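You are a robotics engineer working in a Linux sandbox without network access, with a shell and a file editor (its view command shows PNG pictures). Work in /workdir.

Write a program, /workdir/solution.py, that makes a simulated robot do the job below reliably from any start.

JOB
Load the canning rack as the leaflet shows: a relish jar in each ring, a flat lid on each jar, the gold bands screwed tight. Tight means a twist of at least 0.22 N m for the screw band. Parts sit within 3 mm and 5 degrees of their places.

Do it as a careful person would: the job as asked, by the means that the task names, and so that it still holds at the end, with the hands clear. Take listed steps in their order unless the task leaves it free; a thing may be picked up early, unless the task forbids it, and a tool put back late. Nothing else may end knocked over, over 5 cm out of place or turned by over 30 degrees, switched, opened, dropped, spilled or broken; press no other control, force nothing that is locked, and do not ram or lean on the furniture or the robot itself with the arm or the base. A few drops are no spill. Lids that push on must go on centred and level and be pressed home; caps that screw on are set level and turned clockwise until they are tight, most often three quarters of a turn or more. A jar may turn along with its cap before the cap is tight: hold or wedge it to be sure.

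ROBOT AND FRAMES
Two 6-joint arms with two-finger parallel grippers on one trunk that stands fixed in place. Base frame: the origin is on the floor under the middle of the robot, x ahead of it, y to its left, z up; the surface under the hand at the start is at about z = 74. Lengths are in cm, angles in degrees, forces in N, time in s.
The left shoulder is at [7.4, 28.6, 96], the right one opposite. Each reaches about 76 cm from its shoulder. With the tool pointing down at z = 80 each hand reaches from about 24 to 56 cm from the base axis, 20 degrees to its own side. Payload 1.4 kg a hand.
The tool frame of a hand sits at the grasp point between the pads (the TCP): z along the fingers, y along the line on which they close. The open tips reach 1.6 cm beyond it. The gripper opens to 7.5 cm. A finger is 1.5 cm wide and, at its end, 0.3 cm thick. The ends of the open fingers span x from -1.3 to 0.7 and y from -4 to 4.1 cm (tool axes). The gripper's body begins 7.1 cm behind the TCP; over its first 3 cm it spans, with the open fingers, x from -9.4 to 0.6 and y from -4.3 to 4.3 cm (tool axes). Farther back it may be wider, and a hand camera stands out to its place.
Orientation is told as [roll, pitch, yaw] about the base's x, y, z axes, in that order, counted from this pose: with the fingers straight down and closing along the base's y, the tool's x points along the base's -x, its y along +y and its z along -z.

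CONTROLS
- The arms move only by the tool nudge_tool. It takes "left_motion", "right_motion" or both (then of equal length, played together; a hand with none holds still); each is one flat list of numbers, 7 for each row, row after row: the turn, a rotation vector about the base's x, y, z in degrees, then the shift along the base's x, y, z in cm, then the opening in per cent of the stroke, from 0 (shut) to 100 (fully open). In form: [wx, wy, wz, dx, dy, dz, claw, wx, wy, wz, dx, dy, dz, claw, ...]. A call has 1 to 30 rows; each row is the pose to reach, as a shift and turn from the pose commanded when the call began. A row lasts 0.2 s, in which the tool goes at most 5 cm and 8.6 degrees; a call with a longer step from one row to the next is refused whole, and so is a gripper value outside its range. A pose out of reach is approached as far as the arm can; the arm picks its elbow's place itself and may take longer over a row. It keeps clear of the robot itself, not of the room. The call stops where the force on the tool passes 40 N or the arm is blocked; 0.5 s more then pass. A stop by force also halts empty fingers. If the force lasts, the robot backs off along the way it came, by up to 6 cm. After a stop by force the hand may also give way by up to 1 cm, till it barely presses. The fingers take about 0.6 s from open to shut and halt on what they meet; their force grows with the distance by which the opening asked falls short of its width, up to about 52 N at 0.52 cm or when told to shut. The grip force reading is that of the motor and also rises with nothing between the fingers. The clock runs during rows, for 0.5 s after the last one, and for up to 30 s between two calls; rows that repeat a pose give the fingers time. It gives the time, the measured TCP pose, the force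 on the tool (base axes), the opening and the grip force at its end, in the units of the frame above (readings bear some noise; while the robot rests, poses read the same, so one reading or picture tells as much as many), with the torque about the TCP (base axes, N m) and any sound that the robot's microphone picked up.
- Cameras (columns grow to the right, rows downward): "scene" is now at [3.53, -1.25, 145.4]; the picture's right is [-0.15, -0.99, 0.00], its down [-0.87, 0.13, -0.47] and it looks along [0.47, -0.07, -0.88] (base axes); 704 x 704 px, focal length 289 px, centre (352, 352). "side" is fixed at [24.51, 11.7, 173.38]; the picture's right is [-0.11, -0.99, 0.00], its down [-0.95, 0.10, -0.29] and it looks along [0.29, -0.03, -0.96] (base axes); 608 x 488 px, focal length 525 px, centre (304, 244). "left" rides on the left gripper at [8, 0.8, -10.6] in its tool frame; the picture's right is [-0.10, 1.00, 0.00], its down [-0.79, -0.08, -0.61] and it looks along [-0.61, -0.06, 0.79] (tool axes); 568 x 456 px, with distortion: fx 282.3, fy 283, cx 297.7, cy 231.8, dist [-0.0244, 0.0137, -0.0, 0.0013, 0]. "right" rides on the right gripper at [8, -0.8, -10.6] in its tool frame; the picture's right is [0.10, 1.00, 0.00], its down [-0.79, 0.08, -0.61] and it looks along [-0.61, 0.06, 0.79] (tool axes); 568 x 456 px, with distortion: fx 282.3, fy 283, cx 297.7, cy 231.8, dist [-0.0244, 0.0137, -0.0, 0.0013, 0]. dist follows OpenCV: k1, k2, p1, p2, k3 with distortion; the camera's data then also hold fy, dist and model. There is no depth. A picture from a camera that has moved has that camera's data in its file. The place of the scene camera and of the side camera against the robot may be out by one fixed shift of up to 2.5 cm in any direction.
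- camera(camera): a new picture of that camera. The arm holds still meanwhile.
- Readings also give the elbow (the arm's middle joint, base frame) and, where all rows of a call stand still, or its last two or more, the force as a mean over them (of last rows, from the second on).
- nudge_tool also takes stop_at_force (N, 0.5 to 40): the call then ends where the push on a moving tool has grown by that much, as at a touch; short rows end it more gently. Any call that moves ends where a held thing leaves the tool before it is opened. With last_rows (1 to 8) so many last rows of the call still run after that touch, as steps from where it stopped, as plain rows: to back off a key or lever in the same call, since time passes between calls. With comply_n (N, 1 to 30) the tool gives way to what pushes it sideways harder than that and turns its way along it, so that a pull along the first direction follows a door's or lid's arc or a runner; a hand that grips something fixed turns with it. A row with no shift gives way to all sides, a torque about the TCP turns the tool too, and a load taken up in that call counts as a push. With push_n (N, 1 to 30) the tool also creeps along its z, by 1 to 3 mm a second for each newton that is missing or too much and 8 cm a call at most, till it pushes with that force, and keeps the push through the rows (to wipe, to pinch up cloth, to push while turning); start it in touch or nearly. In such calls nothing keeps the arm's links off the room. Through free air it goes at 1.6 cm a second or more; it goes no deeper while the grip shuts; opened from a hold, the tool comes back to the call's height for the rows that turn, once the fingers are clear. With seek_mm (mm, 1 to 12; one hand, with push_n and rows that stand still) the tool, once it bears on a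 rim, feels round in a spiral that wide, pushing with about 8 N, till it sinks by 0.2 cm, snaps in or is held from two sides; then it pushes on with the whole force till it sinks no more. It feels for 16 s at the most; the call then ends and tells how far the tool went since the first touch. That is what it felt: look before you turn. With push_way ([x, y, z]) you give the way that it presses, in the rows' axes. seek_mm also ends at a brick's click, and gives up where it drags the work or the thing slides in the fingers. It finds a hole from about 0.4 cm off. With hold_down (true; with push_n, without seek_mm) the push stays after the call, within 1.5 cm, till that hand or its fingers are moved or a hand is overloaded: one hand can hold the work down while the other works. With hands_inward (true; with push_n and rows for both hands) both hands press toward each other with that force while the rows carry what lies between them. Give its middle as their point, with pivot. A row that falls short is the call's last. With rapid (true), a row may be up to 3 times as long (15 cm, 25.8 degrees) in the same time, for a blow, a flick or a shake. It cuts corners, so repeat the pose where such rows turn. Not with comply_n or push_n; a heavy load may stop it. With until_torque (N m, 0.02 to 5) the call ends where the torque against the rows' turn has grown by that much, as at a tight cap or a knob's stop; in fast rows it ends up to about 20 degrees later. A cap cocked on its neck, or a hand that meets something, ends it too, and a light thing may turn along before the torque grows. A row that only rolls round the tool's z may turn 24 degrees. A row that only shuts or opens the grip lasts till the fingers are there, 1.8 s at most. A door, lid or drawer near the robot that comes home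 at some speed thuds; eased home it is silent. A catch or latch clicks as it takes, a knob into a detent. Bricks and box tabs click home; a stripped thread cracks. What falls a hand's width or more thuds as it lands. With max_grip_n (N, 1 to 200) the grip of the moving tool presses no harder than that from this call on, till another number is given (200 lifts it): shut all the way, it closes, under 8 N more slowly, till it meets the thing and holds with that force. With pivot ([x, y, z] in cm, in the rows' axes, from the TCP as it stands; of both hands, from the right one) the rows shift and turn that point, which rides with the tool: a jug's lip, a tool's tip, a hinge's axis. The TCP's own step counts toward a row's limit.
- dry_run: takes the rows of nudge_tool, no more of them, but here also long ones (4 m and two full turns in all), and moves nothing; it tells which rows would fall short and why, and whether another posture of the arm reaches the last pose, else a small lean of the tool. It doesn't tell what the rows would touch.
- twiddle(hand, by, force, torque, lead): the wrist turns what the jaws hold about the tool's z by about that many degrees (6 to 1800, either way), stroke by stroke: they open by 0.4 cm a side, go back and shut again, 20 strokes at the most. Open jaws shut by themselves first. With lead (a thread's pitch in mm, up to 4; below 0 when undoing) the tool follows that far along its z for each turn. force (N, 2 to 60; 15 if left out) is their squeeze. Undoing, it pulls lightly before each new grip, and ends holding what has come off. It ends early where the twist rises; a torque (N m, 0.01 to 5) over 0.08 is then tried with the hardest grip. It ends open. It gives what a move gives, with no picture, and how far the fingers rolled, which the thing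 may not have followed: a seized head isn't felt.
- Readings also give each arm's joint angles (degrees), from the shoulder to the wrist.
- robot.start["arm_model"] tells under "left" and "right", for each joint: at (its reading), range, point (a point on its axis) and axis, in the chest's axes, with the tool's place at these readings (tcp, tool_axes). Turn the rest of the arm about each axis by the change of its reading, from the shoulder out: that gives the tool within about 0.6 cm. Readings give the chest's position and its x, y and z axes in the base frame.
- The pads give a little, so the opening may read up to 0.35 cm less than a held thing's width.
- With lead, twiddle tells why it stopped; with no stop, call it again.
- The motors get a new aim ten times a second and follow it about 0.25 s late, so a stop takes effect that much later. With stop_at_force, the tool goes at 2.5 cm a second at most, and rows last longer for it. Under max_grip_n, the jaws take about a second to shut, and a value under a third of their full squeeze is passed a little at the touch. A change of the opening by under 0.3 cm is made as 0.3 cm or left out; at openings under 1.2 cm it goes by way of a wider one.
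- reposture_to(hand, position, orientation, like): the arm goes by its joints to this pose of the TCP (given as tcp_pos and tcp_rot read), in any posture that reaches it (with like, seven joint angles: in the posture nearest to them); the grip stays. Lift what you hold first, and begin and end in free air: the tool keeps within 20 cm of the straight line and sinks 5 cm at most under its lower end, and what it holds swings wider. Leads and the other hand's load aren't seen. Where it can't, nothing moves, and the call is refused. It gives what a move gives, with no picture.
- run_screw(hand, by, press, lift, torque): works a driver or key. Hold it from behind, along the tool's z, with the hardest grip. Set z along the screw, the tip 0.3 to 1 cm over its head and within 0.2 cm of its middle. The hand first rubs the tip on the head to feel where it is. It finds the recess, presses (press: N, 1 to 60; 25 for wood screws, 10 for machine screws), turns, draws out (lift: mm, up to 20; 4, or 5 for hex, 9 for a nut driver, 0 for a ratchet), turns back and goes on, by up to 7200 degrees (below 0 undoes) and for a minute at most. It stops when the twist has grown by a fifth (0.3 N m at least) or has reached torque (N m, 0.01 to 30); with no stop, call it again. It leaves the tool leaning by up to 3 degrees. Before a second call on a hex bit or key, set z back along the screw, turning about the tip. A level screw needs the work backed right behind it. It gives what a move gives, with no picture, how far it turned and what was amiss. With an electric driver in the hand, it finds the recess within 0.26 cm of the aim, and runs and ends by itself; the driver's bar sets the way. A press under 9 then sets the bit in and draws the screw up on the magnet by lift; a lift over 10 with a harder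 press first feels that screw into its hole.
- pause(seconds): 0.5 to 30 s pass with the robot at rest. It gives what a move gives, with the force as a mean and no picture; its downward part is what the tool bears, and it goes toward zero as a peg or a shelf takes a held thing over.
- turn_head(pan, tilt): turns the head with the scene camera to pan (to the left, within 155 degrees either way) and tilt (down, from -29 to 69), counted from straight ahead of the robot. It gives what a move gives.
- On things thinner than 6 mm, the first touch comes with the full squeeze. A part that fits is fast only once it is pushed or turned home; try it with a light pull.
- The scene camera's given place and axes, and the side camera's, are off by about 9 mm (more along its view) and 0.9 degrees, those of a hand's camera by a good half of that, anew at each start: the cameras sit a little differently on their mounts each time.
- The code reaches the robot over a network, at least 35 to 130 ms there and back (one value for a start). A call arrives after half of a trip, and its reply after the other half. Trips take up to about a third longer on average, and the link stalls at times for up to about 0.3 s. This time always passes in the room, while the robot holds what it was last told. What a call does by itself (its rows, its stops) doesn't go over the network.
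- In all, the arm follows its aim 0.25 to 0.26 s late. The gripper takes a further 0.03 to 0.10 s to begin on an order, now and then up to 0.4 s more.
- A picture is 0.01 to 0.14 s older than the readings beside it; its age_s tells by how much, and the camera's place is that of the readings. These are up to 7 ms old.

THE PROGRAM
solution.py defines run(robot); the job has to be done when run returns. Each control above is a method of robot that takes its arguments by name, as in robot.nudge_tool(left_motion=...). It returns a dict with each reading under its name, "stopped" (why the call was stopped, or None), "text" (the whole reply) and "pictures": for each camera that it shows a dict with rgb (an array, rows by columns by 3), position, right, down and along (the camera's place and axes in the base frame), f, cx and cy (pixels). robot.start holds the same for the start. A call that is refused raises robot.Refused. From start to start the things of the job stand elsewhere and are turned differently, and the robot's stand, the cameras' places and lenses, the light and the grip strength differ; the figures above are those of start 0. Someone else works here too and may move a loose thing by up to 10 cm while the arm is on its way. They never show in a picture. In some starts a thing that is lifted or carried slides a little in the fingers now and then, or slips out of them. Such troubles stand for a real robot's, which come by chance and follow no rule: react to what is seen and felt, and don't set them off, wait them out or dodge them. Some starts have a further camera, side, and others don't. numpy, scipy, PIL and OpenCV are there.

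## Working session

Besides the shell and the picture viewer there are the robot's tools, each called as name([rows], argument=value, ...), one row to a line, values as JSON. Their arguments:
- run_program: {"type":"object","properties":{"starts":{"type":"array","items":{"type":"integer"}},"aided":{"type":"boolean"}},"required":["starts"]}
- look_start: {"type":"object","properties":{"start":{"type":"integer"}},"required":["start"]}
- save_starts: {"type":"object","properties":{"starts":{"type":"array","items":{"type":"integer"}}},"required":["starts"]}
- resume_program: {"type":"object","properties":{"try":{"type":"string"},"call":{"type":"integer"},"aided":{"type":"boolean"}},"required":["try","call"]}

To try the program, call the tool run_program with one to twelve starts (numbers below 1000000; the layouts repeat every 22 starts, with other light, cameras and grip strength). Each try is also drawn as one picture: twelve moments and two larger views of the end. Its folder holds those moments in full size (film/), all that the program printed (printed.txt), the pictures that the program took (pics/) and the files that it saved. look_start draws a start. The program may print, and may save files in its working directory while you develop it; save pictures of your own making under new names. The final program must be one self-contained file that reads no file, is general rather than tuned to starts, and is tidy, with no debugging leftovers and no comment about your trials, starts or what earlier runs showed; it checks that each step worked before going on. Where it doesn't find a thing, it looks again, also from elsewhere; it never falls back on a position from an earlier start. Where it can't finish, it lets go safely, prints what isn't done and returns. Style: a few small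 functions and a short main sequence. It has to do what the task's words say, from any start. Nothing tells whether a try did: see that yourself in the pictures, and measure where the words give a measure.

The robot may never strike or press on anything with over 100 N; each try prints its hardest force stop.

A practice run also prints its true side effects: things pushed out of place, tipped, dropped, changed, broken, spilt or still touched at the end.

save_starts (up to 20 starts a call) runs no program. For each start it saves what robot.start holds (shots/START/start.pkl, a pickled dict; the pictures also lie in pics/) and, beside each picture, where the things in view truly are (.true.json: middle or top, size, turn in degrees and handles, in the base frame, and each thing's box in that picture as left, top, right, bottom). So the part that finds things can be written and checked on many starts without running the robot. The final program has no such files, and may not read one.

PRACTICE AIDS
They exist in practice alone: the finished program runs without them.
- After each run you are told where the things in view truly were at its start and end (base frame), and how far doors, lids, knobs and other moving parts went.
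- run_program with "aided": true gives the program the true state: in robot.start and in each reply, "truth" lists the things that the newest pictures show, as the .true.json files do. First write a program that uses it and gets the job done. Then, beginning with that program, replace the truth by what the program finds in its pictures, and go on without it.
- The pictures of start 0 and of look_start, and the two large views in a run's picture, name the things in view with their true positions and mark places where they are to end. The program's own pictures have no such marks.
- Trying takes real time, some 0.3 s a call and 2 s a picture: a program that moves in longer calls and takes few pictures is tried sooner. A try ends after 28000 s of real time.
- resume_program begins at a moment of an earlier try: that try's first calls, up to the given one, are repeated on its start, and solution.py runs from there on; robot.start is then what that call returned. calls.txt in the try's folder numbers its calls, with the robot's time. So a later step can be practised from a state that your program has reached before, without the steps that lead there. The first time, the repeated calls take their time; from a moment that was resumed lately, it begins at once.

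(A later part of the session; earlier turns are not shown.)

```bash
cd /workdir; wc -l src/*.py; cat src/g_skills.py
```

```text
  159 src/a_core.py
  198 src/b_vision.py
  103 src/c_rack.py
  201 src/d_arm.py
  115 src/e_bench.py
  233 src/f_plan.py
  746 src/g_skills.py
 1755 total


# ---------------------------------------------------------------- looking about

FIELD = grid(np.array([45.0, 10, 0]), 70, 0.45)


class Head:
    """The scene camera; its place is put right once the rack's is known."""

    def __init__(self, robot):
        self.robot, self.error = robot, np.zeros(3)

    def look(self):
        view = View(self.robot.camera(camera="scene")["pictures"]["scene"])
        view.point = view.point + self.error
        return view

    def find_rack(self):
        for pan, tilt in ((0, 60), (25, 55), (-25, 55), (0, 45)):
            self.robot.turn_head(pan=pan, tilt=tilt)
            view = self.look()
            for centre in spot(view, "rack", FIELD[::3] + UP * PLATE, 1):
                return view, centre
        raise Trouble("the rack is not to be seen")


def park(arm, bench, aside=False):
    point, axes = (PARK - [0, 19, 0], aim(-90 * arm.side, 10)) if aside else (PARK, aim(0, 10))
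    if span(arm.goal[0], point * [1, arm.side, 1]) > 3:
        travel(arm, bench, point * [1, arm.side, 1], axes, rest=2)
        if np.linalg.norm(arm.pose[0] - arm.goal[0]) > 0.9:
            arm.begin()


def nearest_arm(arms, bench, point=None):
    """The arm that is nearer to a point, or to the rack, with the other one parked."""
    arm, other = sorted(arms, key=lambda arm: span(bench.centre if point is None else point, arm.shoulder))
    park(other, bench)
    return arm


def look_down(arm, bench, point, heading, pitch=20, height=19):
    """A picture of a point from a hand above it; from the side, if the point lies close to the robot's ledge."""
    heading = np.copysign(85, arm.bearing(point)) if point[0] < 29 and abs(heading) < 70 else heading
    axes = aim(heading, pitch)
    camera = point + spin(heading) @ [-height * np.tan(np.radians(pitch + 14)), 0, height]
    travel(arm, bench, bench.nearest_free(arm, camera - axes @ arm.mount, axes), axes, rest=3)
    return arm.look()


def learn_arms(arms, bench):
    """Lets each hand view the rack from several sides and fits the arms to that; returns the rack's pose."""
    views = []
    for arm in arms:
        own, arm.sightings = [], []
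        for swing, pitch, height in ((55, 15, 21), (0, 5, 25), (0, 35, 17), (-55, 15, 21), (-65, 45, 15)):
            own.append(look_down(arm, bench, bench.centre, arm.bearing(bench.centre) + swing * arm.side, pitch, height))
            seen = bench.sight(own[-1])
            if seen:
                arm.sightings.append((*own[-1].read, *seen))
                views.append((own[-1], seen))
        park(arm, bench)
        arm.find_mount(own)
    if min(len(arm.sightings) for arm in arms) < 3:
        raise Trouble("the hands do not see the rack")
    centre, yaw, misfits = calibrate(arms, bench.centre)
    if misfits.max() > 8:
        raise Trouble("the rack has moved")
    for view, seen in views:
        view.point, view.axes = centre + spin(yaw) @ seen[0], spin(yaw) @ seen[1]
    return centre, max((yaw, yaw + 90), key=lambda turn: sum(handle_marks(view, centre, turn) for view, _ in views))


def note_parts(view, bench, cells):
    """Brings the list of loose parts up to date from a picture; returns those that it shows."""
    cells = cells[(span(cells, bench.centre) > 11) & (span(cells, bench.home[0]) < 65)] * [1, 1, 0]
    inside = map_coordinates(bench.table, (cells - CELLS[0, 0]).T[:2], order=0, cval=-20)
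    for peg in bench.pegs:
        inside[span(cells, peg) < 13.5] = 0
    for ring in np.flatnonzero(bench.held):
        blank(view, bench.ring(ring), 3.5, 8.5)
    found = {}
    for kind, beyond, level in (("band", 8, TABLE), ("jar", 16, TABLE), ("lid", 8, PEG)):
        if kind == "lid":
            blank(view, bench.centre, 11, 0)
            for foot in bench.loose["band"]:
                blank(view, foot, *SIZE["band"])
        found[kind] = spot(view, kind, cells[inside > -beyond] + UP * level, bench.wanted(kind))
        unseen = [foot for foot in bench.loose[kind] if all(span(foot, other) > 4.5 for other in found[kind])]
        bench.loose[kind] = (found[kind] + sorted(unseen, key=view.shows))[:bench.wanted(kind)]
    bench.map_room()
    return found


def find_stray_jar(head, arms, bench):
    """Looks from close by at relish that belongs to no known jar."""
    for arm in arms:
        park(arm, bench)
    view, cells = head.look(), CELLS[(bench.table > -5) & (span(CELLS, bench.centre) > 9)]
    for foot in bench.loose["jar"] + bench.loose["band"] + [bench.ring(ring) for ring in np.flatnonzero(bench.held)]:
        blank(view, foot, 3.5, 8.5)
    scores = presence(view, "jar", cells)
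    if scores.max() > 0.2:
        raise_if_fallen(arms, bench, cells[np.argmax(scores)])


def survey(head, arms, bench, kind):
    """Looks for the loose parts from the head, then with a hand out of its view, then from the hands."""
    for aside in (None, *arms):
        for arm in arms:
            park(arm, bench, arm is aside)
        note_parts(head.look(), bench, FIELD[np.all([span(FIELD, ghost) > 3 for ghost in bench.ghosts + [FIELD[0]]], axis=0)])
        if len(bench.loose[kind]) == bench.wanted(kind):
            return
    points = sorted(CELLS[::15, ::15][bench.table[::15, ::15] > -3], key=lambda point: span(point, bench.centre))
    needed = bench.wanted(kind) if kind == "jar" else 1
    for point in bench.pegs[:kind == "lid"] + points[:14]:
        if len(bench.loose[kind]) < needed:
            arm = nearest_arm(arms, bench, point)
            try:
                note_parts(look_down(arm, bench, point, arm.bearing(point), 15, 24), bench, grid(point, 26, 0.3))
            except Trouble:
                arm.hop()
    for ring in range(4):
        if len(bench.loose[kind]) < min(needed, bench.wanted(kind)) and bench.held[ring] == KINDS.index(kind):
            mend_ring(arms, bench, ring)
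    if kind == "jar" and len(bench.loose[kind]) < bench.wanted(kind):
        find_stray_jar(head, arms, bench)
    if not bench.loose[kind]:
        bench.ghosts = []
        raise Trouble(f"no loose {kind} is to be seen")


def refit(view, kind, guess, radius, doubt=0.25):
    foot, score = fit(view, kind, guess, radius, doubt)
    if score < SHARP[kind]:
        raise Trouble(f"the {kind} is not where it should be")
    return foot


def refit_level(view, kind, guess, radius):
    """The same for a part whose height is known."""
    return np.r_[refit(view, kind, guess, radius, 0.04)[:2], guess[2]]


def seat_on_jar(view, kind, guess):
    """Where a lid or band belongs, judged by the body of its jar if that shows well enough."""
    foot, score = fit(view, "body", guess - UP * SEAT[kind], 0.8, 0.2)
    return foot + UP * SEAT[kind] if score > 0.33 else guess


# ---------------------------------------------------------------- picking up and putting down

def stand_off(plan, foot):
    axes = aim(plan.heading, plan.pitch)
    return hand_at(foot, plan.grip, axes) - axes[:, 2] * STAND_OFF, axes


def approach(plan, foot):
    """From standing off, moves the open jaws round a part."""
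    axes = aim(plan.heading, plan.pitch)
    plan.arm.follow([stand_off(plan, foot), (hand_at(foot, plan.grip, axes), axes)], speed=4, rest=2)
    plan.arm.settle()


def grasp(plan, foot):
    approach(plan, foot)
    shut(plan.arm, plan.grip)


def shut(arm, grip):
    arm.jaws(0, grip.force)
    if abs(arm.width - grip.width) > 0.4:
        raise Trouble(f"the {arm.name} hand has no proper hold (width {arm.width} cm)")


def let_go(arm, claw):
    arm.jaws(claw)
    arm.load = None
    arm.move(arm.goal[0] - arm.goal[1][:, 2] * STAND_OFF, speed=6, rest=3)


def find_again(bench, kind, foot, plan):
    """Looks at a loose part from close by, if need be from two sides; returns where it stands now."""
    arm = plan.arm
    arm.jaws(plan.grip.claw)
    for heading in (plan.heading, arm.bearing(foot) - np.copysign(50, plan.heading - arm.bearing(foot))):
        found = note_parts(look_down(arm, bench, foot, heading), bench, grid(foot, 16, 0.3))[kind]
        for other in found:
            if span(other, foot) < 4.5:
                return other
    bench.loose[kind] = [other for other in bench.loose[kind] if other is not foot]
    bench.ghosts.append(foot)
    raise Trouble(f"the {kind} is not where it was")


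def pick_up(bench, kind, foot, plan):
    arm = plan.arm
    with attempt(bench, foot, plan):
        travel(arm, bench, *stand_off(plan, foot), rest=2)
        arm.settle(0.25)
        view = arm.look()
        foot = foot if hidden(view.point, foot) else refit(view, kind, foot, 1.5)
        approach(plan, foot)
        if np.linalg.norm(arm.pose[0] - arm.goal[0]) > 0.55:
            raise Trouble(f"the {arm.name} hand does not get round the {kind}")
        shut(arm, plan.grip)
    bench.seen.append(foot)
    bench.loose[kind] = [other for other in bench.loose[kind] if span(other, foot) > 2.5]
    arm.load = kind, (foot - arm.pose[0]) @ arm.pose[1] * [1, 0, 1], plan
    point, axes = arm.goal
    if kind == "lid" and foot[2] > PEG - 0.6:
        bench.pegs.append(foot)
    point = point + UP * 1.5 - axes[:, 2] * [1, 1, 0] * (kind == "jar")
    arm.follow([(point, axes), (np.maximum(point, [LEDGE[0] + 6, -np.inf, 0]), axes)], speed=5)


def lag(arm):
    return arm.pose[0][2] - arm.goal[0][2]


def put_down(arm, bench, foot, heading):
    """Stands what the hand holds on the table, feeling for it, since the load may have slid."""
    kind, held, plan = arm.load
    axes, gap = aim(heading, plan.pitch), 1.4 + SIZE[kind][1] / 3
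    travel(arm, bench, foot + UP * gap - axes @ held, axes, rest=2)
    free = lag(arm)
    while free < 2.5 and (arm.goal[0] + axes @ held)[2] > TABLE - 2.5:
        arm.rise(-0.6, speed=3, rest=2)
        if lag(arm) > free + 0.5:
            bench.loose[kind].append(foot)
            return let_go(arm, plan.grip.claw)
    bench.paper |= span(CELLS, foot) < 2
    bench.map_room()
    raise Trouble(f"the {kind} does not come to stand on the table")


def set_down(arm, bench, taker=None):
    kind, _, plan = arm.load
    put_down(arm, bench, *free_spot(bench, kind, plan, taker or arm))


def stand_up(arms, bench, middle, heading, tilt):
    """Picks up a fallen jar and sets it down upright; where no hand can, lays it anew so that one can."""
    foot, skews = middle - UP * LYING.height, np.add.outer([0, 180], [0, 10, -10, 20, -20]).ravel()
    raising = ways_to_lift(arms, bench, foot, heading + skews[:3], RAISING_PITCHES - tilt)
    plan = take_up(arms, bench, raising or ways_to_lift(arms, bench, foot, heading + skews, PITCHES))
    arm, lifted = plan.arm, plan._replace(grip=LYING._replace(height=3.9), pitch=plan.pitch + tilt) if raising else plan
    travel(arm, bench, *stand_off(plan, foot), rest=2)
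    grasp(plan, foot)
    arm.load = "jar", LYING.pad - aim(0, lifted.pitch)[2] * lifted.grip.height, lifted
    point, axes = arm.goal
    arm.rise(2, speed=5)
    if raising:
        arm.move(point + spin(heading) @ [4, 0, 8], speed=5)
        set_down(arm, bench)
    else:
        put_down(arm, bench, *spot_to_lay(bench, plan, 180 * (abs(plan.heading - heading) > 90)))


def find_fallen(arm, bench, near):
    """How a jar lies about near, if it shows as fallen from straight above and from one side as well."""
    fits = []
    for swing in (0, 50, -50):
        view = look_down(arm, bench, near, arm.bearing(near) + swing * arm.side, 10, 20)
        fits.append(fit_fallen(view, near))
        note_parts(view, bench, grid(near, 16, 0.3))
        if not fits[0] or swing and fits[-1]:
            return fits[0]


def raise_if_fallen(arms, bench, near):
    """Looks at a jar from close by, and goes on at it till it stands."""
    for _ in range(4):
        arm = nearest_arm(arms, bench, near)
        arm.jaws(100)
        fallen = find_fallen(arm, bench, near)
        if not fallen:
            return
        bench.loose["jar"] = [foot for foot in bench.loose["jar"] if span(foot, fallen[0]) > 5]
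        stand_up(arms, bench, *fallen)
        near = bench.loose["jar"][-1]


def find_load(arm, view):
    """Notes where the load sits in the hand, for it may have slid down between the fingers."""
    kind, held, plan = arm.load
    point, axes = view.tool
    guesses = point + axes @ held - np.outer(np.arange(0, SIZE[kind][1] / 3, 0.4), UP)
    guess, _ = max((fit(view, kind, guess, 0.6, 0.2) for guess in guesses), key=lambda found: found[1])
    arm.load = kind, (refit(view, kind, guess, 0.4) - point) @ axes, plan


def bring_over(arm, bench, ring, plan):
    """Holds the load over its ring and looks at both; returns where the load's foot is to go."""
    (kind, held, _), axes = arm.load, aim(plan.heading, plan.pitch)
    travel(arm, bench, bench.ring(ring) + UP * (SEAT[kind] + hover(kind, plan.pitch)) - axes @ held, axes, rest=2)
    arm.settle(0.25)
    view, before = arm.look(), bench.ring(ring)
    find_load(arm, view)
    if not bench.sight(view) and kind == "jar" or span(bench.ring(ring), before) > 2.5:
        raise Trouble("the rack is not where it should be")
    foot = bench.ring(ring)
    if kind != "jar":
        under = KINDS[KINDS.index(kind) - 1]
        foot[:2] = refit_level(view, under, foot + UP * SEAT[under], 1.5)[:2]
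    if kind == "band" and uncovered(view, foot + UP * SEAT["lid"]):
        raise Trouble("the jar has no lid")
    return foot + UP * SEAT[kind]


def lower(arm, foot, gap):
    """Lowers the load till it is exactly over foot, with a gap left."""
    point, axes = foot - arm.goal[1] @ arm.load[1], arm.goal[1]
    corner = max(gap, min(arm.goal[0][2] - point[2], 4))
    arm.follow([(point + UP * corner, axes), (point + UP * gap, axes)], speed=5, rest=2)
    arm.settle()


def line_up(arm, guess, gap):
    """Brings a lid or band close over its jar and lines the two up by sight; returns where its foot is to go.

    The flatter the view, the more the load seems to lie beyond its true place.
    """
    (kind, held, plan), foot = arm.load, guess
    beyond = spin(heading_of(arm.goal[1])) @ [np.interp(plan.pitch, [20, 35, 45], [-0.04, 0.04, 0.25]), 0, 0]
    for within in (0.12, 0.15, 0.18, 0.2, 0.2):
        lower(arm, foot, gap)
        view = arm.look()
        point, axes = view.tool
        load = refit(view, kind, point + axes @ held, 0.6) - beyond
        foot = seat_on_jar(view, kind, np.r_[foot[:2], guess[2]])
        arm.load = kind, (load - point) @ axes, plan
        if span(foot, load) < within and load[2] - foot[2] < gap + 0.2:
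            break
    return foot


def seat_jar(arm, bench, ring, plan):
    for _ in range(3):
        lower(arm, bring_over(arm, bench, ring, plan), 3.7)
        arm.rise(-3.8, speed=3, rest=2)
        if lag(arm) < 0.8:
            return let_go(arm, BODY.claw)
    raise Trouble("the jar does not go into its ring")


def swing(arm, foot, grip, pitch, start, end, **options):
< truncated lines 359-410 >
...les)) @ [spread * count ** 0.5, 0, 1.25]) for count in range(7)):
            return foot
    raise Trouble("the band does not go over the neck of its jar")


def seat_band(arm, bench, ring, plan):
    """Sets the band on its jar and runs it down the thread, stroke by stroke."""
    start, end = plan.heading, stroke(arm, bench, bench.ring(ring) + UP * SEAT["band"], plan.pitch)[-1]
    foot = start_band(arm, bench, ring, plan)
    grip, arm.load = BAND._replace(pad=arm.load[1], height=0), None
    for turned in np.arange(0, 600, start - end):
        level = foot + UP * max(0.5 - turned / 900, 0)
        if turned:
            arm.jaws(BAND.claw)
            grip = BAND
            swing(arm, level, grip, plan.pitch, end, start, speed=15)
            arm.settle(0.15)
            shut(arm, grip)
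        arm.move(hand_at(level, grip, arm.goal[1]), speed=2, press=5)
        swing(arm, level, grip, plan.pitch, start, end, speed=15, press=5)
        arm.move(arm.goal[0])
    let_go(arm, BAND.claw)
    view = arm.look()
    if refit(view, "band", foot + UP * 0.4, 0.8, 0.5)[2] > seat_on_jar(view, "band", foot)[2] + 0.7:
        raise Trouble("the band has not gone down")


def load_next(head, arms, bench):
    """Takes the next part to its place on the rack, or nearer if it is out of easy reach."""
    kind = KINDS[min(bench.held)]
    if not bench.loose[kind]:
        survey(head, arms, bench, kind)
    seats = {ring: ways_to_seat(arms, bench, kind, ring) for ring in range(4) if bench.held[ring] == min(bench.held)}
    for ring in seats:
        far = min(span(bench.ring(ring), arm.shoulder) for arm in arms) > 58
        if not seats[ring] or far and kind != "jar" and bench.slides < 2:
            return slide_rack(arms, bench, *place_to_tighten(arms, bench, ring))
    index, plan, ring = next_move(arms, bench, kind, seats)
    arm = plan.arm
    park(arms[arms[0] is arm], bench)
    foot = find_again(bench, kind, bench.loose[kind][index], plan)
    plan, seat = plan_for(arm, bench, kind, foot, ring)
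    pick_up(bench, kind, foot, plan)
    if seat is None:
        return set_down(arm, bench, min((way.arm for way in seats[ring].values()), key=lambda taker: taker is not arm))
    bench.focus = ring
    with attempt(bench, bench.ring(ring), seat):
        {"jar": seat_jar, "lid": seat_lid, "band": seat_band}[kind](arm, bench, ring, seat)
    bench.held[ring], bench.focus = bench.held[ring] + 1, None


# ---------------------------------------------------------------- tightening

def face_band(bench, plan, guess):
    """Looks over the other jars at a band and stands off it with the open hand; returns where it sits."""
    arm, (point, axes) = plan.arm, stand_off(plan, guess)
    arm.jaws(plan.grip.claw)
    travel(arm, bench, point + UP * 5, axes, rest=3)
    foot = refit(arm.look(), "band", guess, 1.5)
    arm.move(*stand_off(plan, foot), speed=6)
    return foot


def face_jar(bench, plan, guess):
    """Brings the open hand in from far back to stand off a closed jar; returns where that stands."""
    arm, (point, axes) = plan.arm, stand_off(plan, guess)
    backs, turns = point - np.outer([6.5, 4.5, 2.5, 0], axes[:, 2]), np.array([axes] * 4)
    free = np.minimum(arm.reaches(backs, turns), bench.clearance(backs, turns, plan.grip.claw, guess) - 0.5) > 0
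    arm.jaws(plan.grip.claw)
    travel(arm, bench, backs[np.argmax(free | [0, 0, 0, 1])], axes)
    arm.move(point, speed=6, rest=2)
    arm.settle(0.25)
    return refit(arm.look(), "closed", guess, 1.5, 0.4)


def twist_band(plan, foot):
    """One short stroke on a band, step by step; returns the twist met, or None if the jaws shut on the other hand."""
    arm, headings, twist = plan.arm, plan.heading + np.array([6.5, 4.5, 1.5, -1.5, -4.5]), None
    swing(arm, foot, TURN, plan.pitch, plan.heading + wrap(heading_of(arm.goal[1]) - plan.heading), headings[0], speed=4)
    swing(arm, foot, TURN, plan.pitch, *headings[:2], speed=2, rest=2)
    idle = arm.twist
    arm.jaws(0, TURN.force)
    if arm.width < TURN.width - 0.4:
        raise Trouble("the turning hand has no proper hold")
    if arm.width < TURN.width + 0.25:
        for start, end in zip(headings[1:], headings[2:]):
            swing(arm, foot, TURN, plan.pitch, start, end, speed=2, rest=2)
            twist = arm.twist - idle
            if twist > TIGHT:
                break
    arm.jaws(TURN.claw)
    return twist


def tighten(bench, ring, hold, turn):
    """One hand holds the jar while the other, facing it, turns the band till two strokes in a row find it tight."""
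    park(turn.arm, bench)
    view_rack(hold.arm, bench)
    park(hold.arm, bench)
    band = face_band(bench, turn, bench.ring(ring) + UP * SEAT["band"])
    grasp(hold, face_jar(bench, hold, bench.ring(ring)))
    approach(turn, band)
    firm = 0
    for _ in range(50):
        twist = twist_band(turn, band)
        if twist is None:
            band = band - spin(turn.heading) @ [0.22, 0, 0]
        else:
            firm = firm + 1 if twist > TIGHT else 0
        if firm == 2:
            break
    for plan in (turn, hold):
        let_go(plan.arm, plan.grip.claw)
        park(plan.arm, bench)
    if firm < 2:
        raise Trouble("the band does not get tight")


def view_rack(arm, bench):
    """A picture of the rack from above, from which its pose is taken."""
    pitch = np.interp(span(bench.centre, arm.shoulder), [50, 62], [12, 25])
    for swing in (0, 45, -45, 90):
        view = look_down(arm, bench, bench.centre, arm.bearing(bench.centre) + swing * arm.side, pitch, 26)
        if bench.sight(view):
            return view
    raise Trouble("the rack is not where it should be")


def slide_rack(arms, bench, centre, yaw):
    """Slides the rack by a handle toward a pose, as far as one hold takes it; aims beyond, since the arm gives."""
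    bench.slides += 1
    centre = centre + (centre - bench.centre) * [1, 1, 0] * 1.3 / max(span(centre, bench.centre), 2)
    plan, end, route = way_to_slide(arms, route_to(bench, centre, yaw))
    arm, facing = plan.arm, plan.heading - bench.yaw
    park(arms[arms[0] is arm], bench)
    arm.jaws(HANDLE.claw)
    view_rack(arm, bench)
    if span(bench.centre, route[0].centre) > 2.5:
        raise Trouble("the rack has moved")
    plan = plan._replace(heading=bench.yaw + facing)
    travel(arm, bench, *stand_off(plan, bench.handle(end)))
    arm.settle(0.2)
    grasp(plan, bench.handle(end))
    turns = [aim(stop.yaw + facing, plan.pitch) for stop in route]
    try:
        arm.follow([(hand_at(stop.handle(end), HANDLE, axes), axes) for stop, axes in zip(route, turns)][1:], speed=3, rest=2)
        arm.settle(0.6, 5)
    finally:
        point, axes = arm.pose
        bench.yaw += wrap(heading_of(axes) - facing - bench.yaw)
        bench.centre = bench.centre + (point + axes @ HANDLE.pad - bench.handle(end)) * [1, 1, 0]
    arm.relax()
    let_go(arm, HANDLE.claw)
    view_rack(arm, bench)
    park(arm, bench)


def tighten_next(arms, bench):
    """Tightens the band that the hands get at best; if they get at none, slides the rack to where they do.

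    The slide is for the farthest jar, or for the nearest if the farthest would take a wide turn.
    """
    ways = {ring: way_to_tighten(arms, bench, ring) for ring in range(4) if bench.held[ring] == 3}
    ring = min(ways, key=lambda ring: ways[ring][0].cost)
    if ways[ring][0].cost > 11:
        rings = sorted(ways, key=lambda ring: sum(span(bench.ring(ring), arm.shoulder) for arm in arms))
        centre, yaw = place_to_tighten(arms, bench, rings[-1])
        if abs(yaw - bench.yaw) > 60:
            centre, yaw = place_to_tighten(arms, bench, rings[0])
        return slide_rack(arms, bench, centre, yaw)
    tighten(bench, ring, *ways[ring])
    bench.held[ring], bench.slides = 4, 0


# ---------------------------------------------------------------- the job

def prepare(head, arms):
    """Clears the view, finds the rack and learns the errors of the arms and the head."""
    for arm in arms:
        arm.move(PARK * [1, arm.side, 1], aim(0, 10), speed=18)
    centre, yaw = learn_arms(arms, Bench(*head.find_rack()))
    view, seen = head.find_rack()
    if span(centre, seen) > 7:
        raise Trouble("the rack has moved")
    head.error = centre - seen
    view.point += head.error
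    return Bench(view, centre, yaw)


def take_up(arms, bench, plans):
    """The easiest of some plans, with its jaws open and the other hand out of the way."""
    plan = cheapest(plans.values())
    if not plan.arm:
        raise Trouble("no hand can get at the jar")
    park(arms[arms[0] is plan.arm], bench)
    plan.arm.jaws(plan.grip.claw)
    return plan


def shift_jar(arms, bench, top, shift):
    """Grips a closed jar by its band and shifts it a little, in a shrinking spiral so that friction leaves no bias."""
    plan = take_up(arms, bench, ways_to_hold(arms, bench, top, [BAND]))
    arm = plan.arm
    travel(arm, bench, *stand_off(plan, top), rest=2)
    arm.settle(0.25)
    grasp(plan, refit(arm.look(), "band", top, 1.5))
    point, axes = arm.goal
    spiral = np.tile(circle(8), (3, 1)) * np.linspace(0.45, 0, 24)[:, None]
    arm.follow([(point + shift + step, axes) for step in spiral], speed=1.2, rest=2)
    arm.settle(0.08)
    let_go(arm, BAND.claw)


def centre_jars(arms, bench):
    """Sees to it that each jar stands in the middle of its ring; what one shift misses by is added to the next."""
    extras = {}
    for within in (0.19, 0.19, 0.2, 0.22, 0.24):
        arm = nearest_arm(arms, bench)
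        arm.jaws(100)
        view = view_rack(arm, bench)
        places = {ring: bench.ring(ring) + UP * SEAT["band"] for ring in range(4)}
        misses = {ring: place - refit_level(view, "band", place, 0.6) for ring, place in places.items()}
        astray = [ring for ring in misses if np.linalg.norm(misses[ring]) > within]
        if not astray:
            return
        for ring in astray:
            extras[ring] = extras[ring] + 0.7 * misses[ring] if ring in extras else 0
            shift_jar(arms, bench, places[ring] - misses[ring], misses[ring] + extras[ring])
    print("a jar may stand against its ring")


def right_jar(arms, bench, ring, lean):
    """Takes a leaning jar lightly by the neck and brings it upright in its ring."""
    foot, grip = bench.ring(ring) + lean, NECK._replace(claw=100, force=12)
    plan = take_up(arms, bench, ways_to_hold(arms, bench, foot, [grip]))
    arm = plan.arm
    with attempt(bench, foot, plan):
        travel(arm, bench, *stand_off(plan, foot), rest=2)
        arm.settle(0.25)
        approach(plan, foot)
    arm.jaws(0, grip.force)
    arm.move(arm.goal[0] - lean, speed=1.5, rest=2)
    arm.settle(0.2)
    let_go(arm, grip.claw)


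def view_ring(arms, bench, ring):
    """A picture of a ring from above, once no jar leans in it."""
    for _ in range(4):
        arm, foot = nearest_arm(arms, bench), bench.ring(ring)
        arm.jaws(100)
        view = look_down(arm, bench, foot + UP * SEAT["lid"], arm.bearing(foot), 15, 16)
        lean = leaning(view, foot) if bench.held[ring] < 2 else None
        if lean is None:
            return view
        bench.held[ring] = 1
        right_jar(arms, bench, ring, lean)
        view_rack(nearest_arm(arms, bench), bench)
    raise Trouble("a jar leans in its ring")


def read_ring(arms, bench, ring):
    """How many of jar, lid and band a ring holds, and where the band lies if there is one."""
    view, foot = view_ring(arms, bench, ring), bench.ring(ring)
    bands = np.vstack([grid(foot + UP * (SEAT["band"] + lift), 1, 0.2) for lift in (0, 0.6, 1.2)])
    places = grid(foot, 0.8, 0.2), grid(foot + UP * SEAT["lid"], 2, 0.2), bands
    scores = [likeness(view, kind, centres) for kind, centres in zip(KINDS, places)]
    jar, lid, band = (score.max() > SHOWN[kind] for kind, score in zip(KINDS, scores))
    if band:
        return 3, fit(view, "band", bands[np.argmax(scores[2])], 0.5, 0.5)[0]
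    return int(jar) + int(jar and (lid or not uncovered(view, foot + UP * SEAT["lid"]))), None


def mend_ring(arms, bench, ring):
    """Sees what a ring holds, takes off a band that only rests on top, and centres a bare lid."""
    bench.held[ring], band = read_ring(arms, bench, ring)
    if bench.held[ring] == 3 and band[2] > PLATE + SEAT["band"] + 0.85:
        plan = take_up(arms, bench, ways_to_hold(arms, bench, band, [BAND]))
        pick_up(bench, "band", band, plan)
        set_down(plan.arm, bench)
        bench.held[ring], _ = read_ring(arms, bench, ring)
    if bench.held[ring] == 2:
        plan, lid = take_up(arms, bench, ways_to_seat(arms, bench, "lid", ring)), bench.ring(ring) + UP * SEAT["lid"]
        travel(plan.arm, bench, *stand_off(plan, lid), rest=3)
        with attempt(bench, lid, plan):
            centre_lid(bench, lid, plan)


def clear_hands(arms, bench):
    """Puts down what is held and takes the hands away."""
    for arm in sorted(arms, key=lambda arm: -arm.pose[0][2]):
        arm.relax()
        if arm.load and arm.width > 4:
            arm.hop()
            set_down(arm, bench)
        elif span(arm.goal[0], PARK * [1, arm.side, 1]) > 3:
            arm.jaws(min(arm.width / 0.075 + 25, 94))
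            arm.load = None
            arm.hop()
        park(arm, bench)


def recover(head, arms, bench):
    """After trouble: frees the hands and sees how things stand."""
    clear_hands(arms, bench)
    view_rack(nearest_arm(arms, bench), bench)
    if bench.focus is not None:
        mend_ring(arms, bench, bench.focus)
        bench.focus = None
    if min(bench.held) < 3:
        survey(head, arms, bench, KINDS[min(bench.held)])
    for foot in list(bench.loose["jar"]):
        raise_if_fallen(arms, bench, foot)


def work(head, arms, bench):
    """Does what is left of the job."""
    for _ in range(40):
        centre, yaw = bench.home
        if min(bench.held) < 3:
            load_next(head, arms, bench)
        elif min(bench.held) < 4:
            tighten_next(arms, bench)
        elif bench.slides < 4 and (span(centre, bench.centre) > 3.5 or abs(wrap(yaw - bench.yaw)) > 20):
            slide_rack(arms, bench, centre, yaw)
        else:
            centre_jars(arms, bench)
            return clear_hands(arms, bench)
    raise Trouble("the work makes no headway")


def run(robot):
    head, arms, bench = Head(robot), [Arm(robot, name) for name in SIDE], None
    for _ in range(20):
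        try:
            if bench:
                recover(head, arms, bench)
            bench = bench or prepare(head, arms)
            return work(head, arms, bench)
        except (Trouble, robot.Refused) as trouble:
            print(trouble)
    if bench:
        with contextlib.suppress(Trouble, robot.Refused):
            clear_hands(arms, bench)
    for ring, stage in enumerate(bench.held if bench else [0] * 4):
        print(f"not done in ring {ring + 1}:", ", ".join((*KINDS, "tightening", "last check")[stage:]))
```

```bash
cd /workdir; cat src/f_plan.py; grep -n "def fit_tipped" -A70 src/b_vision.py
```

```text
# ---------------------------------------------------------------- choosing grips

Grip = collections.namedtuple("Grip", "pad height claw force width")
Plan = collections.namedtuple("Plan", "cost arm grip pitch heading")
BODY = Grip((-0.2, 0, 0.7), 4.7, 100, 200, 5.82)
NECK = Grip((0.2, 0, 1.2), 7.3, 96, 200, 5.2)
PINCH = Grip((0.2, 0, 1.6), 7.3, 96, 200, 5.1)
LYING = Grip((-0.2, 0, 1.15), 2.95, 100, 200, 5.82)
LID = Grip((0.25, 0, 1.25), 0.15, 84, 16, 5.05)
RIM = Grip((0.1, 0, 1.0), 0.1, 100, 5, 5.25)
BAND = Grip((0.2, 0, 1.1), 0.8, 94, 36, 5.7)
HOLD = Grip((-0.38, 0, 1.58), 4.55, 94, 200, 5.82)
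TURN = Grip((-0.38, 0, 1.75), 1.1, 92, 200, 5.7)
HANDLE = Grip((-0.6, 0, -0.2), 4.3, 45, 200, 0.3)
GRIPS = {"jar": (BODY, NECK, PINCH), "lid": (LID,), "band": (BAND,)}
SEAT = {"jar": 0, "lid": 7.65, "band": 6.7}
PITCHES = np.array([0, 4, 8, 14, 20, 25, 30, 35, 40, 45, 49, 53, 58, 63, 68, 72, 75])
SWINGS = np.arange(-100, 101, 10)
FACING_PITCHES = ((63, 50), (61, 53), (65, 48))
RAISING_PITCHES = np.array([49, 53, 58])
STAND_OFF = 4.5


def hand_at(foot, grip, axes):
    return foot + UP * grip.height - axes @ grip.pad


def hidden(camera, foot):
    """Whether the robot's ledge hides a part from a camera."""
    share = (LEDGE[0] - camera[..., 0]) / np.maximum(foot[0] - 2.5 - camera[..., 0], 0.1)
    return (share > 0) & (camera[..., 2] + share * (foot[2] - camera[..., 2]) < LEDGE[1])


def efforts(arm, bench, foot, grip, headings, pitch, drop=0, doubt=0):
    """For each heading, how awkward it is to hold a part there, or so much farther out; infinite where the hand cannot."""
    axes = aim(headings, pitch)
    points = hand_at(foot, grip, axes)
    before = points - axes[..., 2] * STAND_OFF
    spare = np.min([arm.reaches(stop, axes, grip.claw) for stop in (points, before, points + UP * drop)], axis=0)
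    gap = np.zeros(len(points))
    if spare.max() > 0:
        gaps = [bench.clearance(stop[spare > 0], axes[spare > 0], grip.claw, foot) for stop in (points, before)]
        gap[spare > 0] = np.minimum(*gaps)
    cost = 0.012 * abs(wrap(headings - arm.bearing(foot))) + 0.05 * abs(pitch - 20) + 2 * hidden(before + axes @ arm.mount, foot)
    cost += 5 * np.maximum(1.5 - gap, 0) + 0.7 * np.maximum(2.5 - spare, 0) + 15 * np.maximum(doubt - spare, 0) ** 2
    return np.where(gap > 0.3, cost, np.inf)


@contextlib.contextmanager
def attempt(bench, foot, plan):
    """Notes a plan as having failed at foot, unless the block runs to its end."""
    bench.failures.append((foot, plan))
    yield
    bench.failures.pop()


def setbacks(arm, bench, foot, headings, pitch):
    """For each heading, the added cost of being like a plan that has failed there."""
    return sum(3 * (abs(plan.pitch - pitch) < 6) + 3 * (abs(wrap(headings - plan.heading)) < 25)
               for place, plan in bench.failures if plan.arm is arm and span(place, foot) < 2)


def ways_to_hold(arms, bench, foot, grips):
    """The easiest heading for each arm, grip and pitch that can hold a part at foot."""
    plans, foot = {}, np.maximum(foot, [LEDGE[0] + 1, -np.inf, 0])
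    for arm, grip, pitch in itertools.product(arms, grips, PITCHES):
        headings = arm.bearing(foot) + SWINGS
        costs = efforts(arm, bench, foot, grip, headings, pitch, doubt=0.9) + setbacks(arm, bench, foot, headings, pitch)
        if np.isfinite(costs.min()):
            plans[arm, grip, pitch] = Plan(costs.min() + 4 * grips.index(grip) ** 2, arm, grip, pitch, headings[np.argmin(costs)])
    return plans


def ways_to_lift(arms, bench, foot, headings, pitches):
    """For each arm and pitch, the easiest of these headings to hold a fallen jar across its body."""
    plans = {}
    for arm, pitch in itertools.product(arms, pitches):
        costs = efforts(arm, bench, foot, LYING, headings, pitch) + abs(wrap(headings - headings[0], 180)) / 5
        if np.isfinite(costs.min()):
            plans[arm, pitch] = Plan(costs.min(), arm, LYING, pitch, headings[np.argmin(costs)])
    return plans


def stroke(arm, bench, foot, pitch):
    """The headings, clockwise, of the longest stroke by which this arm can turn about the top of a jar."""
    headings = arm.bearing(foot) + np.arange(90, -91, -5)
    axes = aim(headings, pitch)
    easy = np.isfinite(efforts(arm, bench, foot, BAND, headings, pitch))
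    easy &= arm.reaches(hand_at(foot, BAND, axes), axes) > 1.8
    runs = [[heading for heading, _ in run] for good, run in
            itertools.groupby(zip(headings, easy), lambda pair: pair[1]) if good]
    return max(runs, key=len, default=[])


def hover(kind, pitch):
    """How high a part is held over its place for the camera to see both."""
    return 5 if kind == "jar" else np.interp(pitch, [0, 20, 35], [11, 7, 5])


def ways_to_seat(arms, bench, kind, ring):
    """For each arm and pitch, how to bring a part to a ring; lids and bands come at the start of a stroke."""
    foot, grip, plans = bench.ring(ring) + UP * SEAT[kind], GRIPS[kind][0], {}
    for arm, pitch in itertools.product(arms, PITCHES[PITCHES <= 45]):
        headings = arm.bearing(foot) + SWINGS if kind == "jar" else np.array(stroke(arm, bench, foot, pitch))
        if len(headings) > 6:
            costs = efforts(arm, bench, foot, grip, headings, pitch, hover(kind, pitch))
            costs += setbacks(arm, bench, foot, headings, pitch)
            costs += 0 if kind == "jar" else 500 / (headings - headings[-1] + 1)
            if np.isfinite(costs.min()):
                plans[arm, grip, pitch] = Plan(costs.min(), arm, grip, pitch, headings[np.argmin(costs)])
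    return plans


def cheapest(plans):
    return min(plans, key=lambda plan: plan.cost, default=Plan(np.inf, *[None] * 4))


def easiest_pair(picks, seats):
    """The cost, pick and seating of the easiest way that keeps one grip for both."""
    pairs = [(picks[key].cost + seats[key].cost, picks[key], seats[key]) for key in picks if key in seats]
    return min(pairs, key=lambda pair: pair[0], default=(np.inf, cheapest(picks.values()), None))


def next_move(arms, bench, kind, seats):
    """A loose part, how to pick it up and the ring it is for, hardest ring first."""
    picks = [ways_to_hold(arms, bench, foot, GRIPS[kind]) for foot in bench.loose[kind]]
    for ring in sorted(seats, key=lambda ring: -cheapest(seats[ring].values()).cost):
        pairs = [easiest_pair(plans, seats[ring]) for plans in picks]
        index = np.argmin([pair[0] for pair in pairs])
        if pairs[index][2]:
            return index, pairs[index][1], ring
    index = np.argmin([cheapest(plans.values()).cost for plans in picks])
    if not picks[index]:
        raise Trouble(f"no hand can get at a {kind}")
    return index, cheapest(picks[index].values()), ring


def plan_for(arm, bench, kind, foot, ring):
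    """How this arm picks a part up and seats it; no seating if the part has to be brought nearer first."""
    picks = ways_to_hold([arm], bench, foot, GRIPS[kind])
    if not picks:
        raise Trouble(f"the {arm.name} hand cannot get at the {kind}")
    return easiest_pair(picks, ways_to_seat([arm], bench, kind, ring))[1:]


def clear_spots(bench, radius):
    spots, posts = CELLS[::2, ::2][bench.firm[::2, ::2] > 6], bench.posts()
    return spots[(span(spots[:, None], posts[:, :3]) - posts[:, 2]).min(1) > radius]


def best_spot(ways, kind):
    cost, spot, heading = min(ways, key=lambda way: way[0], default=(np.inf, None, None))
    if np.isinf(cost):
        raise Trouble(f"no free place for the {kind}")
    return spot, heading


def free_spot(bench, kind, pick, taker):
    """A clear place, and a heading, to set down what the hand holds, within easy reach of the arm that takes it next."""
    spots, ways = clear_spots(bench, SIZE[kind][0] + 1.5), []
    aways = abs(span(spots, pick.arm.shoulder) - 52) + 0.3 * span(spots, pick.arm.goal[0])
    aways += 2 * np.maximum(span(spots, taker.shoulder) - 56, 0)
    for spot, away in zip(spots[np.argsort(aways)[:150]], np.sort(aways)):
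        headings = pick.arm.bearing(spot) + SWINGS[5:-5]
        costs = efforts(pick.arm, bench, spot, pick.grip, headings, pick.pitch)
        ways.append((costs.min() + 0.3 * away, spot, headings[np.argmin(costs)]))
    return best_spot(ways, kind)


def spot_to_lay(bench, pick, flip):
    """The same for a fallen jar, whose mouth points so far from the hand's heading, so that it can be stood up there."""
    arm, ways = pick.arm, []
    for spot in clear_spots(bench, 5.5):
        if span(spot, arm.shoulder) < 48:
            headings = arm.bearing(spot) + SWINGS
            costs = efforts(arm, bench, spot, LYING, headings, pick.pitch)
            for miss in (-10, 10):
                costs += efforts(arm, bench, spot, LYING, headings + flip + miss, RAISING_PITCHES[1] - 90)
            ways.append((costs.min() + 0.05 * span(spot, arm.goal[0]), spot, headings[np.argmin(costs)]))
    return best_spot(ways, "fallen jar")


def way_to_tighten(arms, bench, ring):
    """How one hand can hold a jar while the other, facing it, turns the band: a plan for each."""
    foot, ways = bench.ring(ring), []
    for (holder, turner), (low, high) in itertools.product((arms, arms[::-1]), FACING_PITCHES):
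        headings = -90 * holder.side + np.arange(-72, 73, 6)
        costs = efforts(holder, bench, foot, HOLD, headings, low) + np.max(
            [efforts(turner, bench, foot + UP * SEAT["band"], TURN, headings + 180 + turn, high) for turn in (6, -6)], 0)
        best = np.argmin(costs)
        ways.append((Plan(costs[best], holder, HOLD, low, headings[best]), Plan(0, turner, TURN, high, headings[best] + 180)))
    return min(ways, key=lambda way: way[0].cost)


def place_to_tighten(arms, bench, ring):
    """Another pose of the rack around which both hands get at this ring; the more slides in vain, the more ease counts."""
    spots, moves = CELLS[::2, ::2][(bench.firm[::2, ::2] > 11) | (span(CELLS[::2, ::2], bench.centre) < 1.5)], []
    spots = [spot + UP * (PLATE - TABLE) for spot in spots if all(span(spot, part) > 16.5 for part in bench.about())]
    for spot, turn in itertools.product(spots, range(-165, 181, 15)):
        near, far = sorted(span(bench.moved(spot, bench.yaw + turn).ring(ring), arm.shoulder) for arm in arms)
        if near + far < 116 and far < 67.5 and (turn or span(spot, bench.centre) > 3):
            cost = span(spot, bench.centre) + 0.1 * abs(turn) + 0.7 * bench.slides * max(far - 60, 0)
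            moves.append((cost, spot, bench.yaw + turn))
    for _, spot, yaw in sorted(moves, key=lambda move: move[0]):
        if all(way_to_tighten(arms, bench.moved(spot + miss, yaw), ring)[0].cost < 10.5 for miss in circle(4) * 1.3):
            return spot, yaw
    raise Trouble("no place where both hands reach the jar")


def route_to(bench, centre, yaw):
    """The bench at each step of sliding the rack to a pose, round what stands about."""
    turn = wrap(yaw - bench.yaw)
    shares = np.linspace(0, 1, int(max(span(centre, bench.centre) / 2, abs(turn) / 8)) + 2)
    points = bench.centre + np.outer(shares, centre - bench.centre) * [1, 1, 0]
    for part in bench.about() * 8:
        points[1:-1] += (points[1:-1] - part) * [1, 1, 0] * np.maximum(17 / span(points[1:-1], part) - 1, 0)[:, None]
    return [bench.moved(point, bench.yaw + share * turn) for point, share in zip(points, shares)]


def way_to_slide(arms, route):
    """The grip on a handle that takes the rack farthest along a route: its plan, the handle and the stretch done."""
    ways = []
    for arm, end, facing, pitch in itertools.product(arms, (0, 180), (90, 270), (0, 10, 20, 33)):
        costs = [efforts(arm, stop, stop.handle(end), HANDLE, np.array([stop.yaw + end + facing]), pitch)[0] for stop in route]
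        steps = np.argmax(np.r_[np.isinf(costs), True])
        if steps > 1:
            plan = Plan(max(costs[:steps]) - 10 * steps, arm, HANDLE, pitch, route[0].yaw + end + facing)
            ways.append((plan, end, route[:steps]))
    if not ways:
        raise Trouble("no hand can slide the rack")
    return min(ways, key=lambda way: way[0].cost)
124:def fit_tipped(view, kind, near, radius, heading, tilt):
125-    """How clearly a jar shows tipped toward heading, its middle within radius of near; also that middle."""
126-    point, axes, frame = view.point, view.axes, spin(heading) @ rot([0, tilt, 0])
127-    view.point, view.axes = point @ frame, frame.T @ axes
128-    feet = grid(near + UP * (abs(frame[2]) @ [2.95, 0, 3.9]), radius, radius / 10) @ frame - UP * 3.9
129-    best = feet[np.argmax(likeness(view, kind, feet))]
130-    foot, _ = polish(view, kind, best, best, radius / 6)
131-    score, = likeness(view, kind, foot[None])
132-    view.point, view.axes = point, axes
133-    return score, frame @ (foot + UP * 3.9), heading, tilt
134-
135-
136-def fit_fallen(view, near):
137-    """The middle, the heading of the mouth and the tilt of a jar that lies on the table about near; None if none does."""
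138-    if fit_tipped(view, "body", near, 2.5, 0, 0)[0] < 0.65:
139-        fits = [fit_tipped(view, "body", near, 4, heading, tilt) for heading in range(0, 360, 5) for tilt in (75, 90)]
140-        score, middle, heading, tilt = max(fits, key=lambda found: found[0])
141-        if score > max(0.6, fit_tipped(view, "body", np.r_[middle[:2], TABLE], 4, 0, 0)[0] + 0.1):
142-            return middle, heading, tilt
143-
144-
145-def leaning(view, ring):
146-    """How far from the middle of its ring the top of a jar stands that is wedged there aslant; None if none is."""
147-    fits = [fit_tipped(view, "jar", ring + spin(heading) @ [1, 0, 0], 0.45, heading, 20) for heading in range(0, 360, 15)]
148-    score, middle, heading, _ = max(fits, key=lambda found: found[0])
149-    if score > max(0.42, fit_tipped(view, "jar", ring, 0.45, 0, 0)[0] + 0.1):
150-        return (middle - ring) * [1, 1, 0] + spin(heading) @ [0.67, 0, 0]
151-
152-
153-def uncovered(view, mouth):
154-    """Whether the relish shows in the mouth of a jar."""
155-    return np.nanmean(view.sample(view.marks, grid(mouth, 1.7, 0.2))[:, 0]) > 0.25
156-
157-
158-def blank(view, foot, radius, height):
159-    """Takes the pixels of an upright cylinder out of the view's marks."""
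160-    outline = view.project(foot + np.vstack([circle(16) * radius + UP * z for z in (0, height)]))
161-    for marks in (view.marks, view.edges):
162-        cv2.fillConvexPoly(marks, cv2.convexHull(outline.astype(np.int32)), 0)
163-
164-
165-def spot(view, kind, centres, count):
166-    """Up to count places where a kind shows, clearest first; each is then blanked."""
167-    found, centres, judge = [], centres[view.shows(centres)], likeness if kind == "lid" else presence
168-    while len(found) < count and len(centres):
169-        scores = np.concatenate([judge(view, kind, some) for some in np.array_split(centres, len(centres) // 4000 + 1)])
170-        if scores.max() < LEAST[kind]:
171-            break
172-        best = centres[np.argmax(scores)]
173-        foot, score = (best, 1) if kind == "rack" else fit_lid(view, best) if kind == "lid" else fit(view, kind, best, 0.8, 0.03)
174-        if score > 0.18:
175-            found.append(foot)
176-        blank(view, best, SIZE[kind][0], min(SIZE[kind][1], 6))
177-        centres = centres[(scores > LEAST[kind] / 2) & (span(centres, best) > 4.5)]
178-    return found
179-
180-
181-def read_table(view, centre):
182-    """Cells of the table that show wood, paper, and paper that stands up; the rack at centre tells what white is."""
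183-    red, _, blue = np.log(cv2.GaussianBlur(view.rgb, (0, 0), 1) + 8).transpose(2, 0, 1)
184-    warmth = view.sample(red - blue, CELLS) - np.percentile(view.sample(red - blue, grid(centre, 9, 0.5)), 30)
185-    away = span(CELLS, centre)
186-    brown = warmth > 0.78 * np.nanpercentile(warmth[abs(away - 15) < 2], 70)
187-    white = (warmth < 0.23) & (view.sample(red, CELLS) > np.percentile(red, 90) - 0.8)
188-    white &= (away > 13) & (CELLS[..., 0] > LEDGE[0] + 4)
189-    wood, paper, standing = np.zeros((3, *away.shape), np.uint8)
190-    for mask, least in ((brown, 100), (white, 300)):
191-        solid = cv2.morphologyEx(mask.astype(np.uint8), cv2.MORPH_OPEN, np.ones((3, 3)))
192-        for contour in cv2.findContours(solid, cv2.RETR_EXTERNAL, cv2.CHAIN_APPROX_NONE)[0]:
193-            if cv2.contourArea(contour) > least:
194-                upright = mask is white and CELLS[contour[:, 0, 1], 0, 0].max() > 85
```

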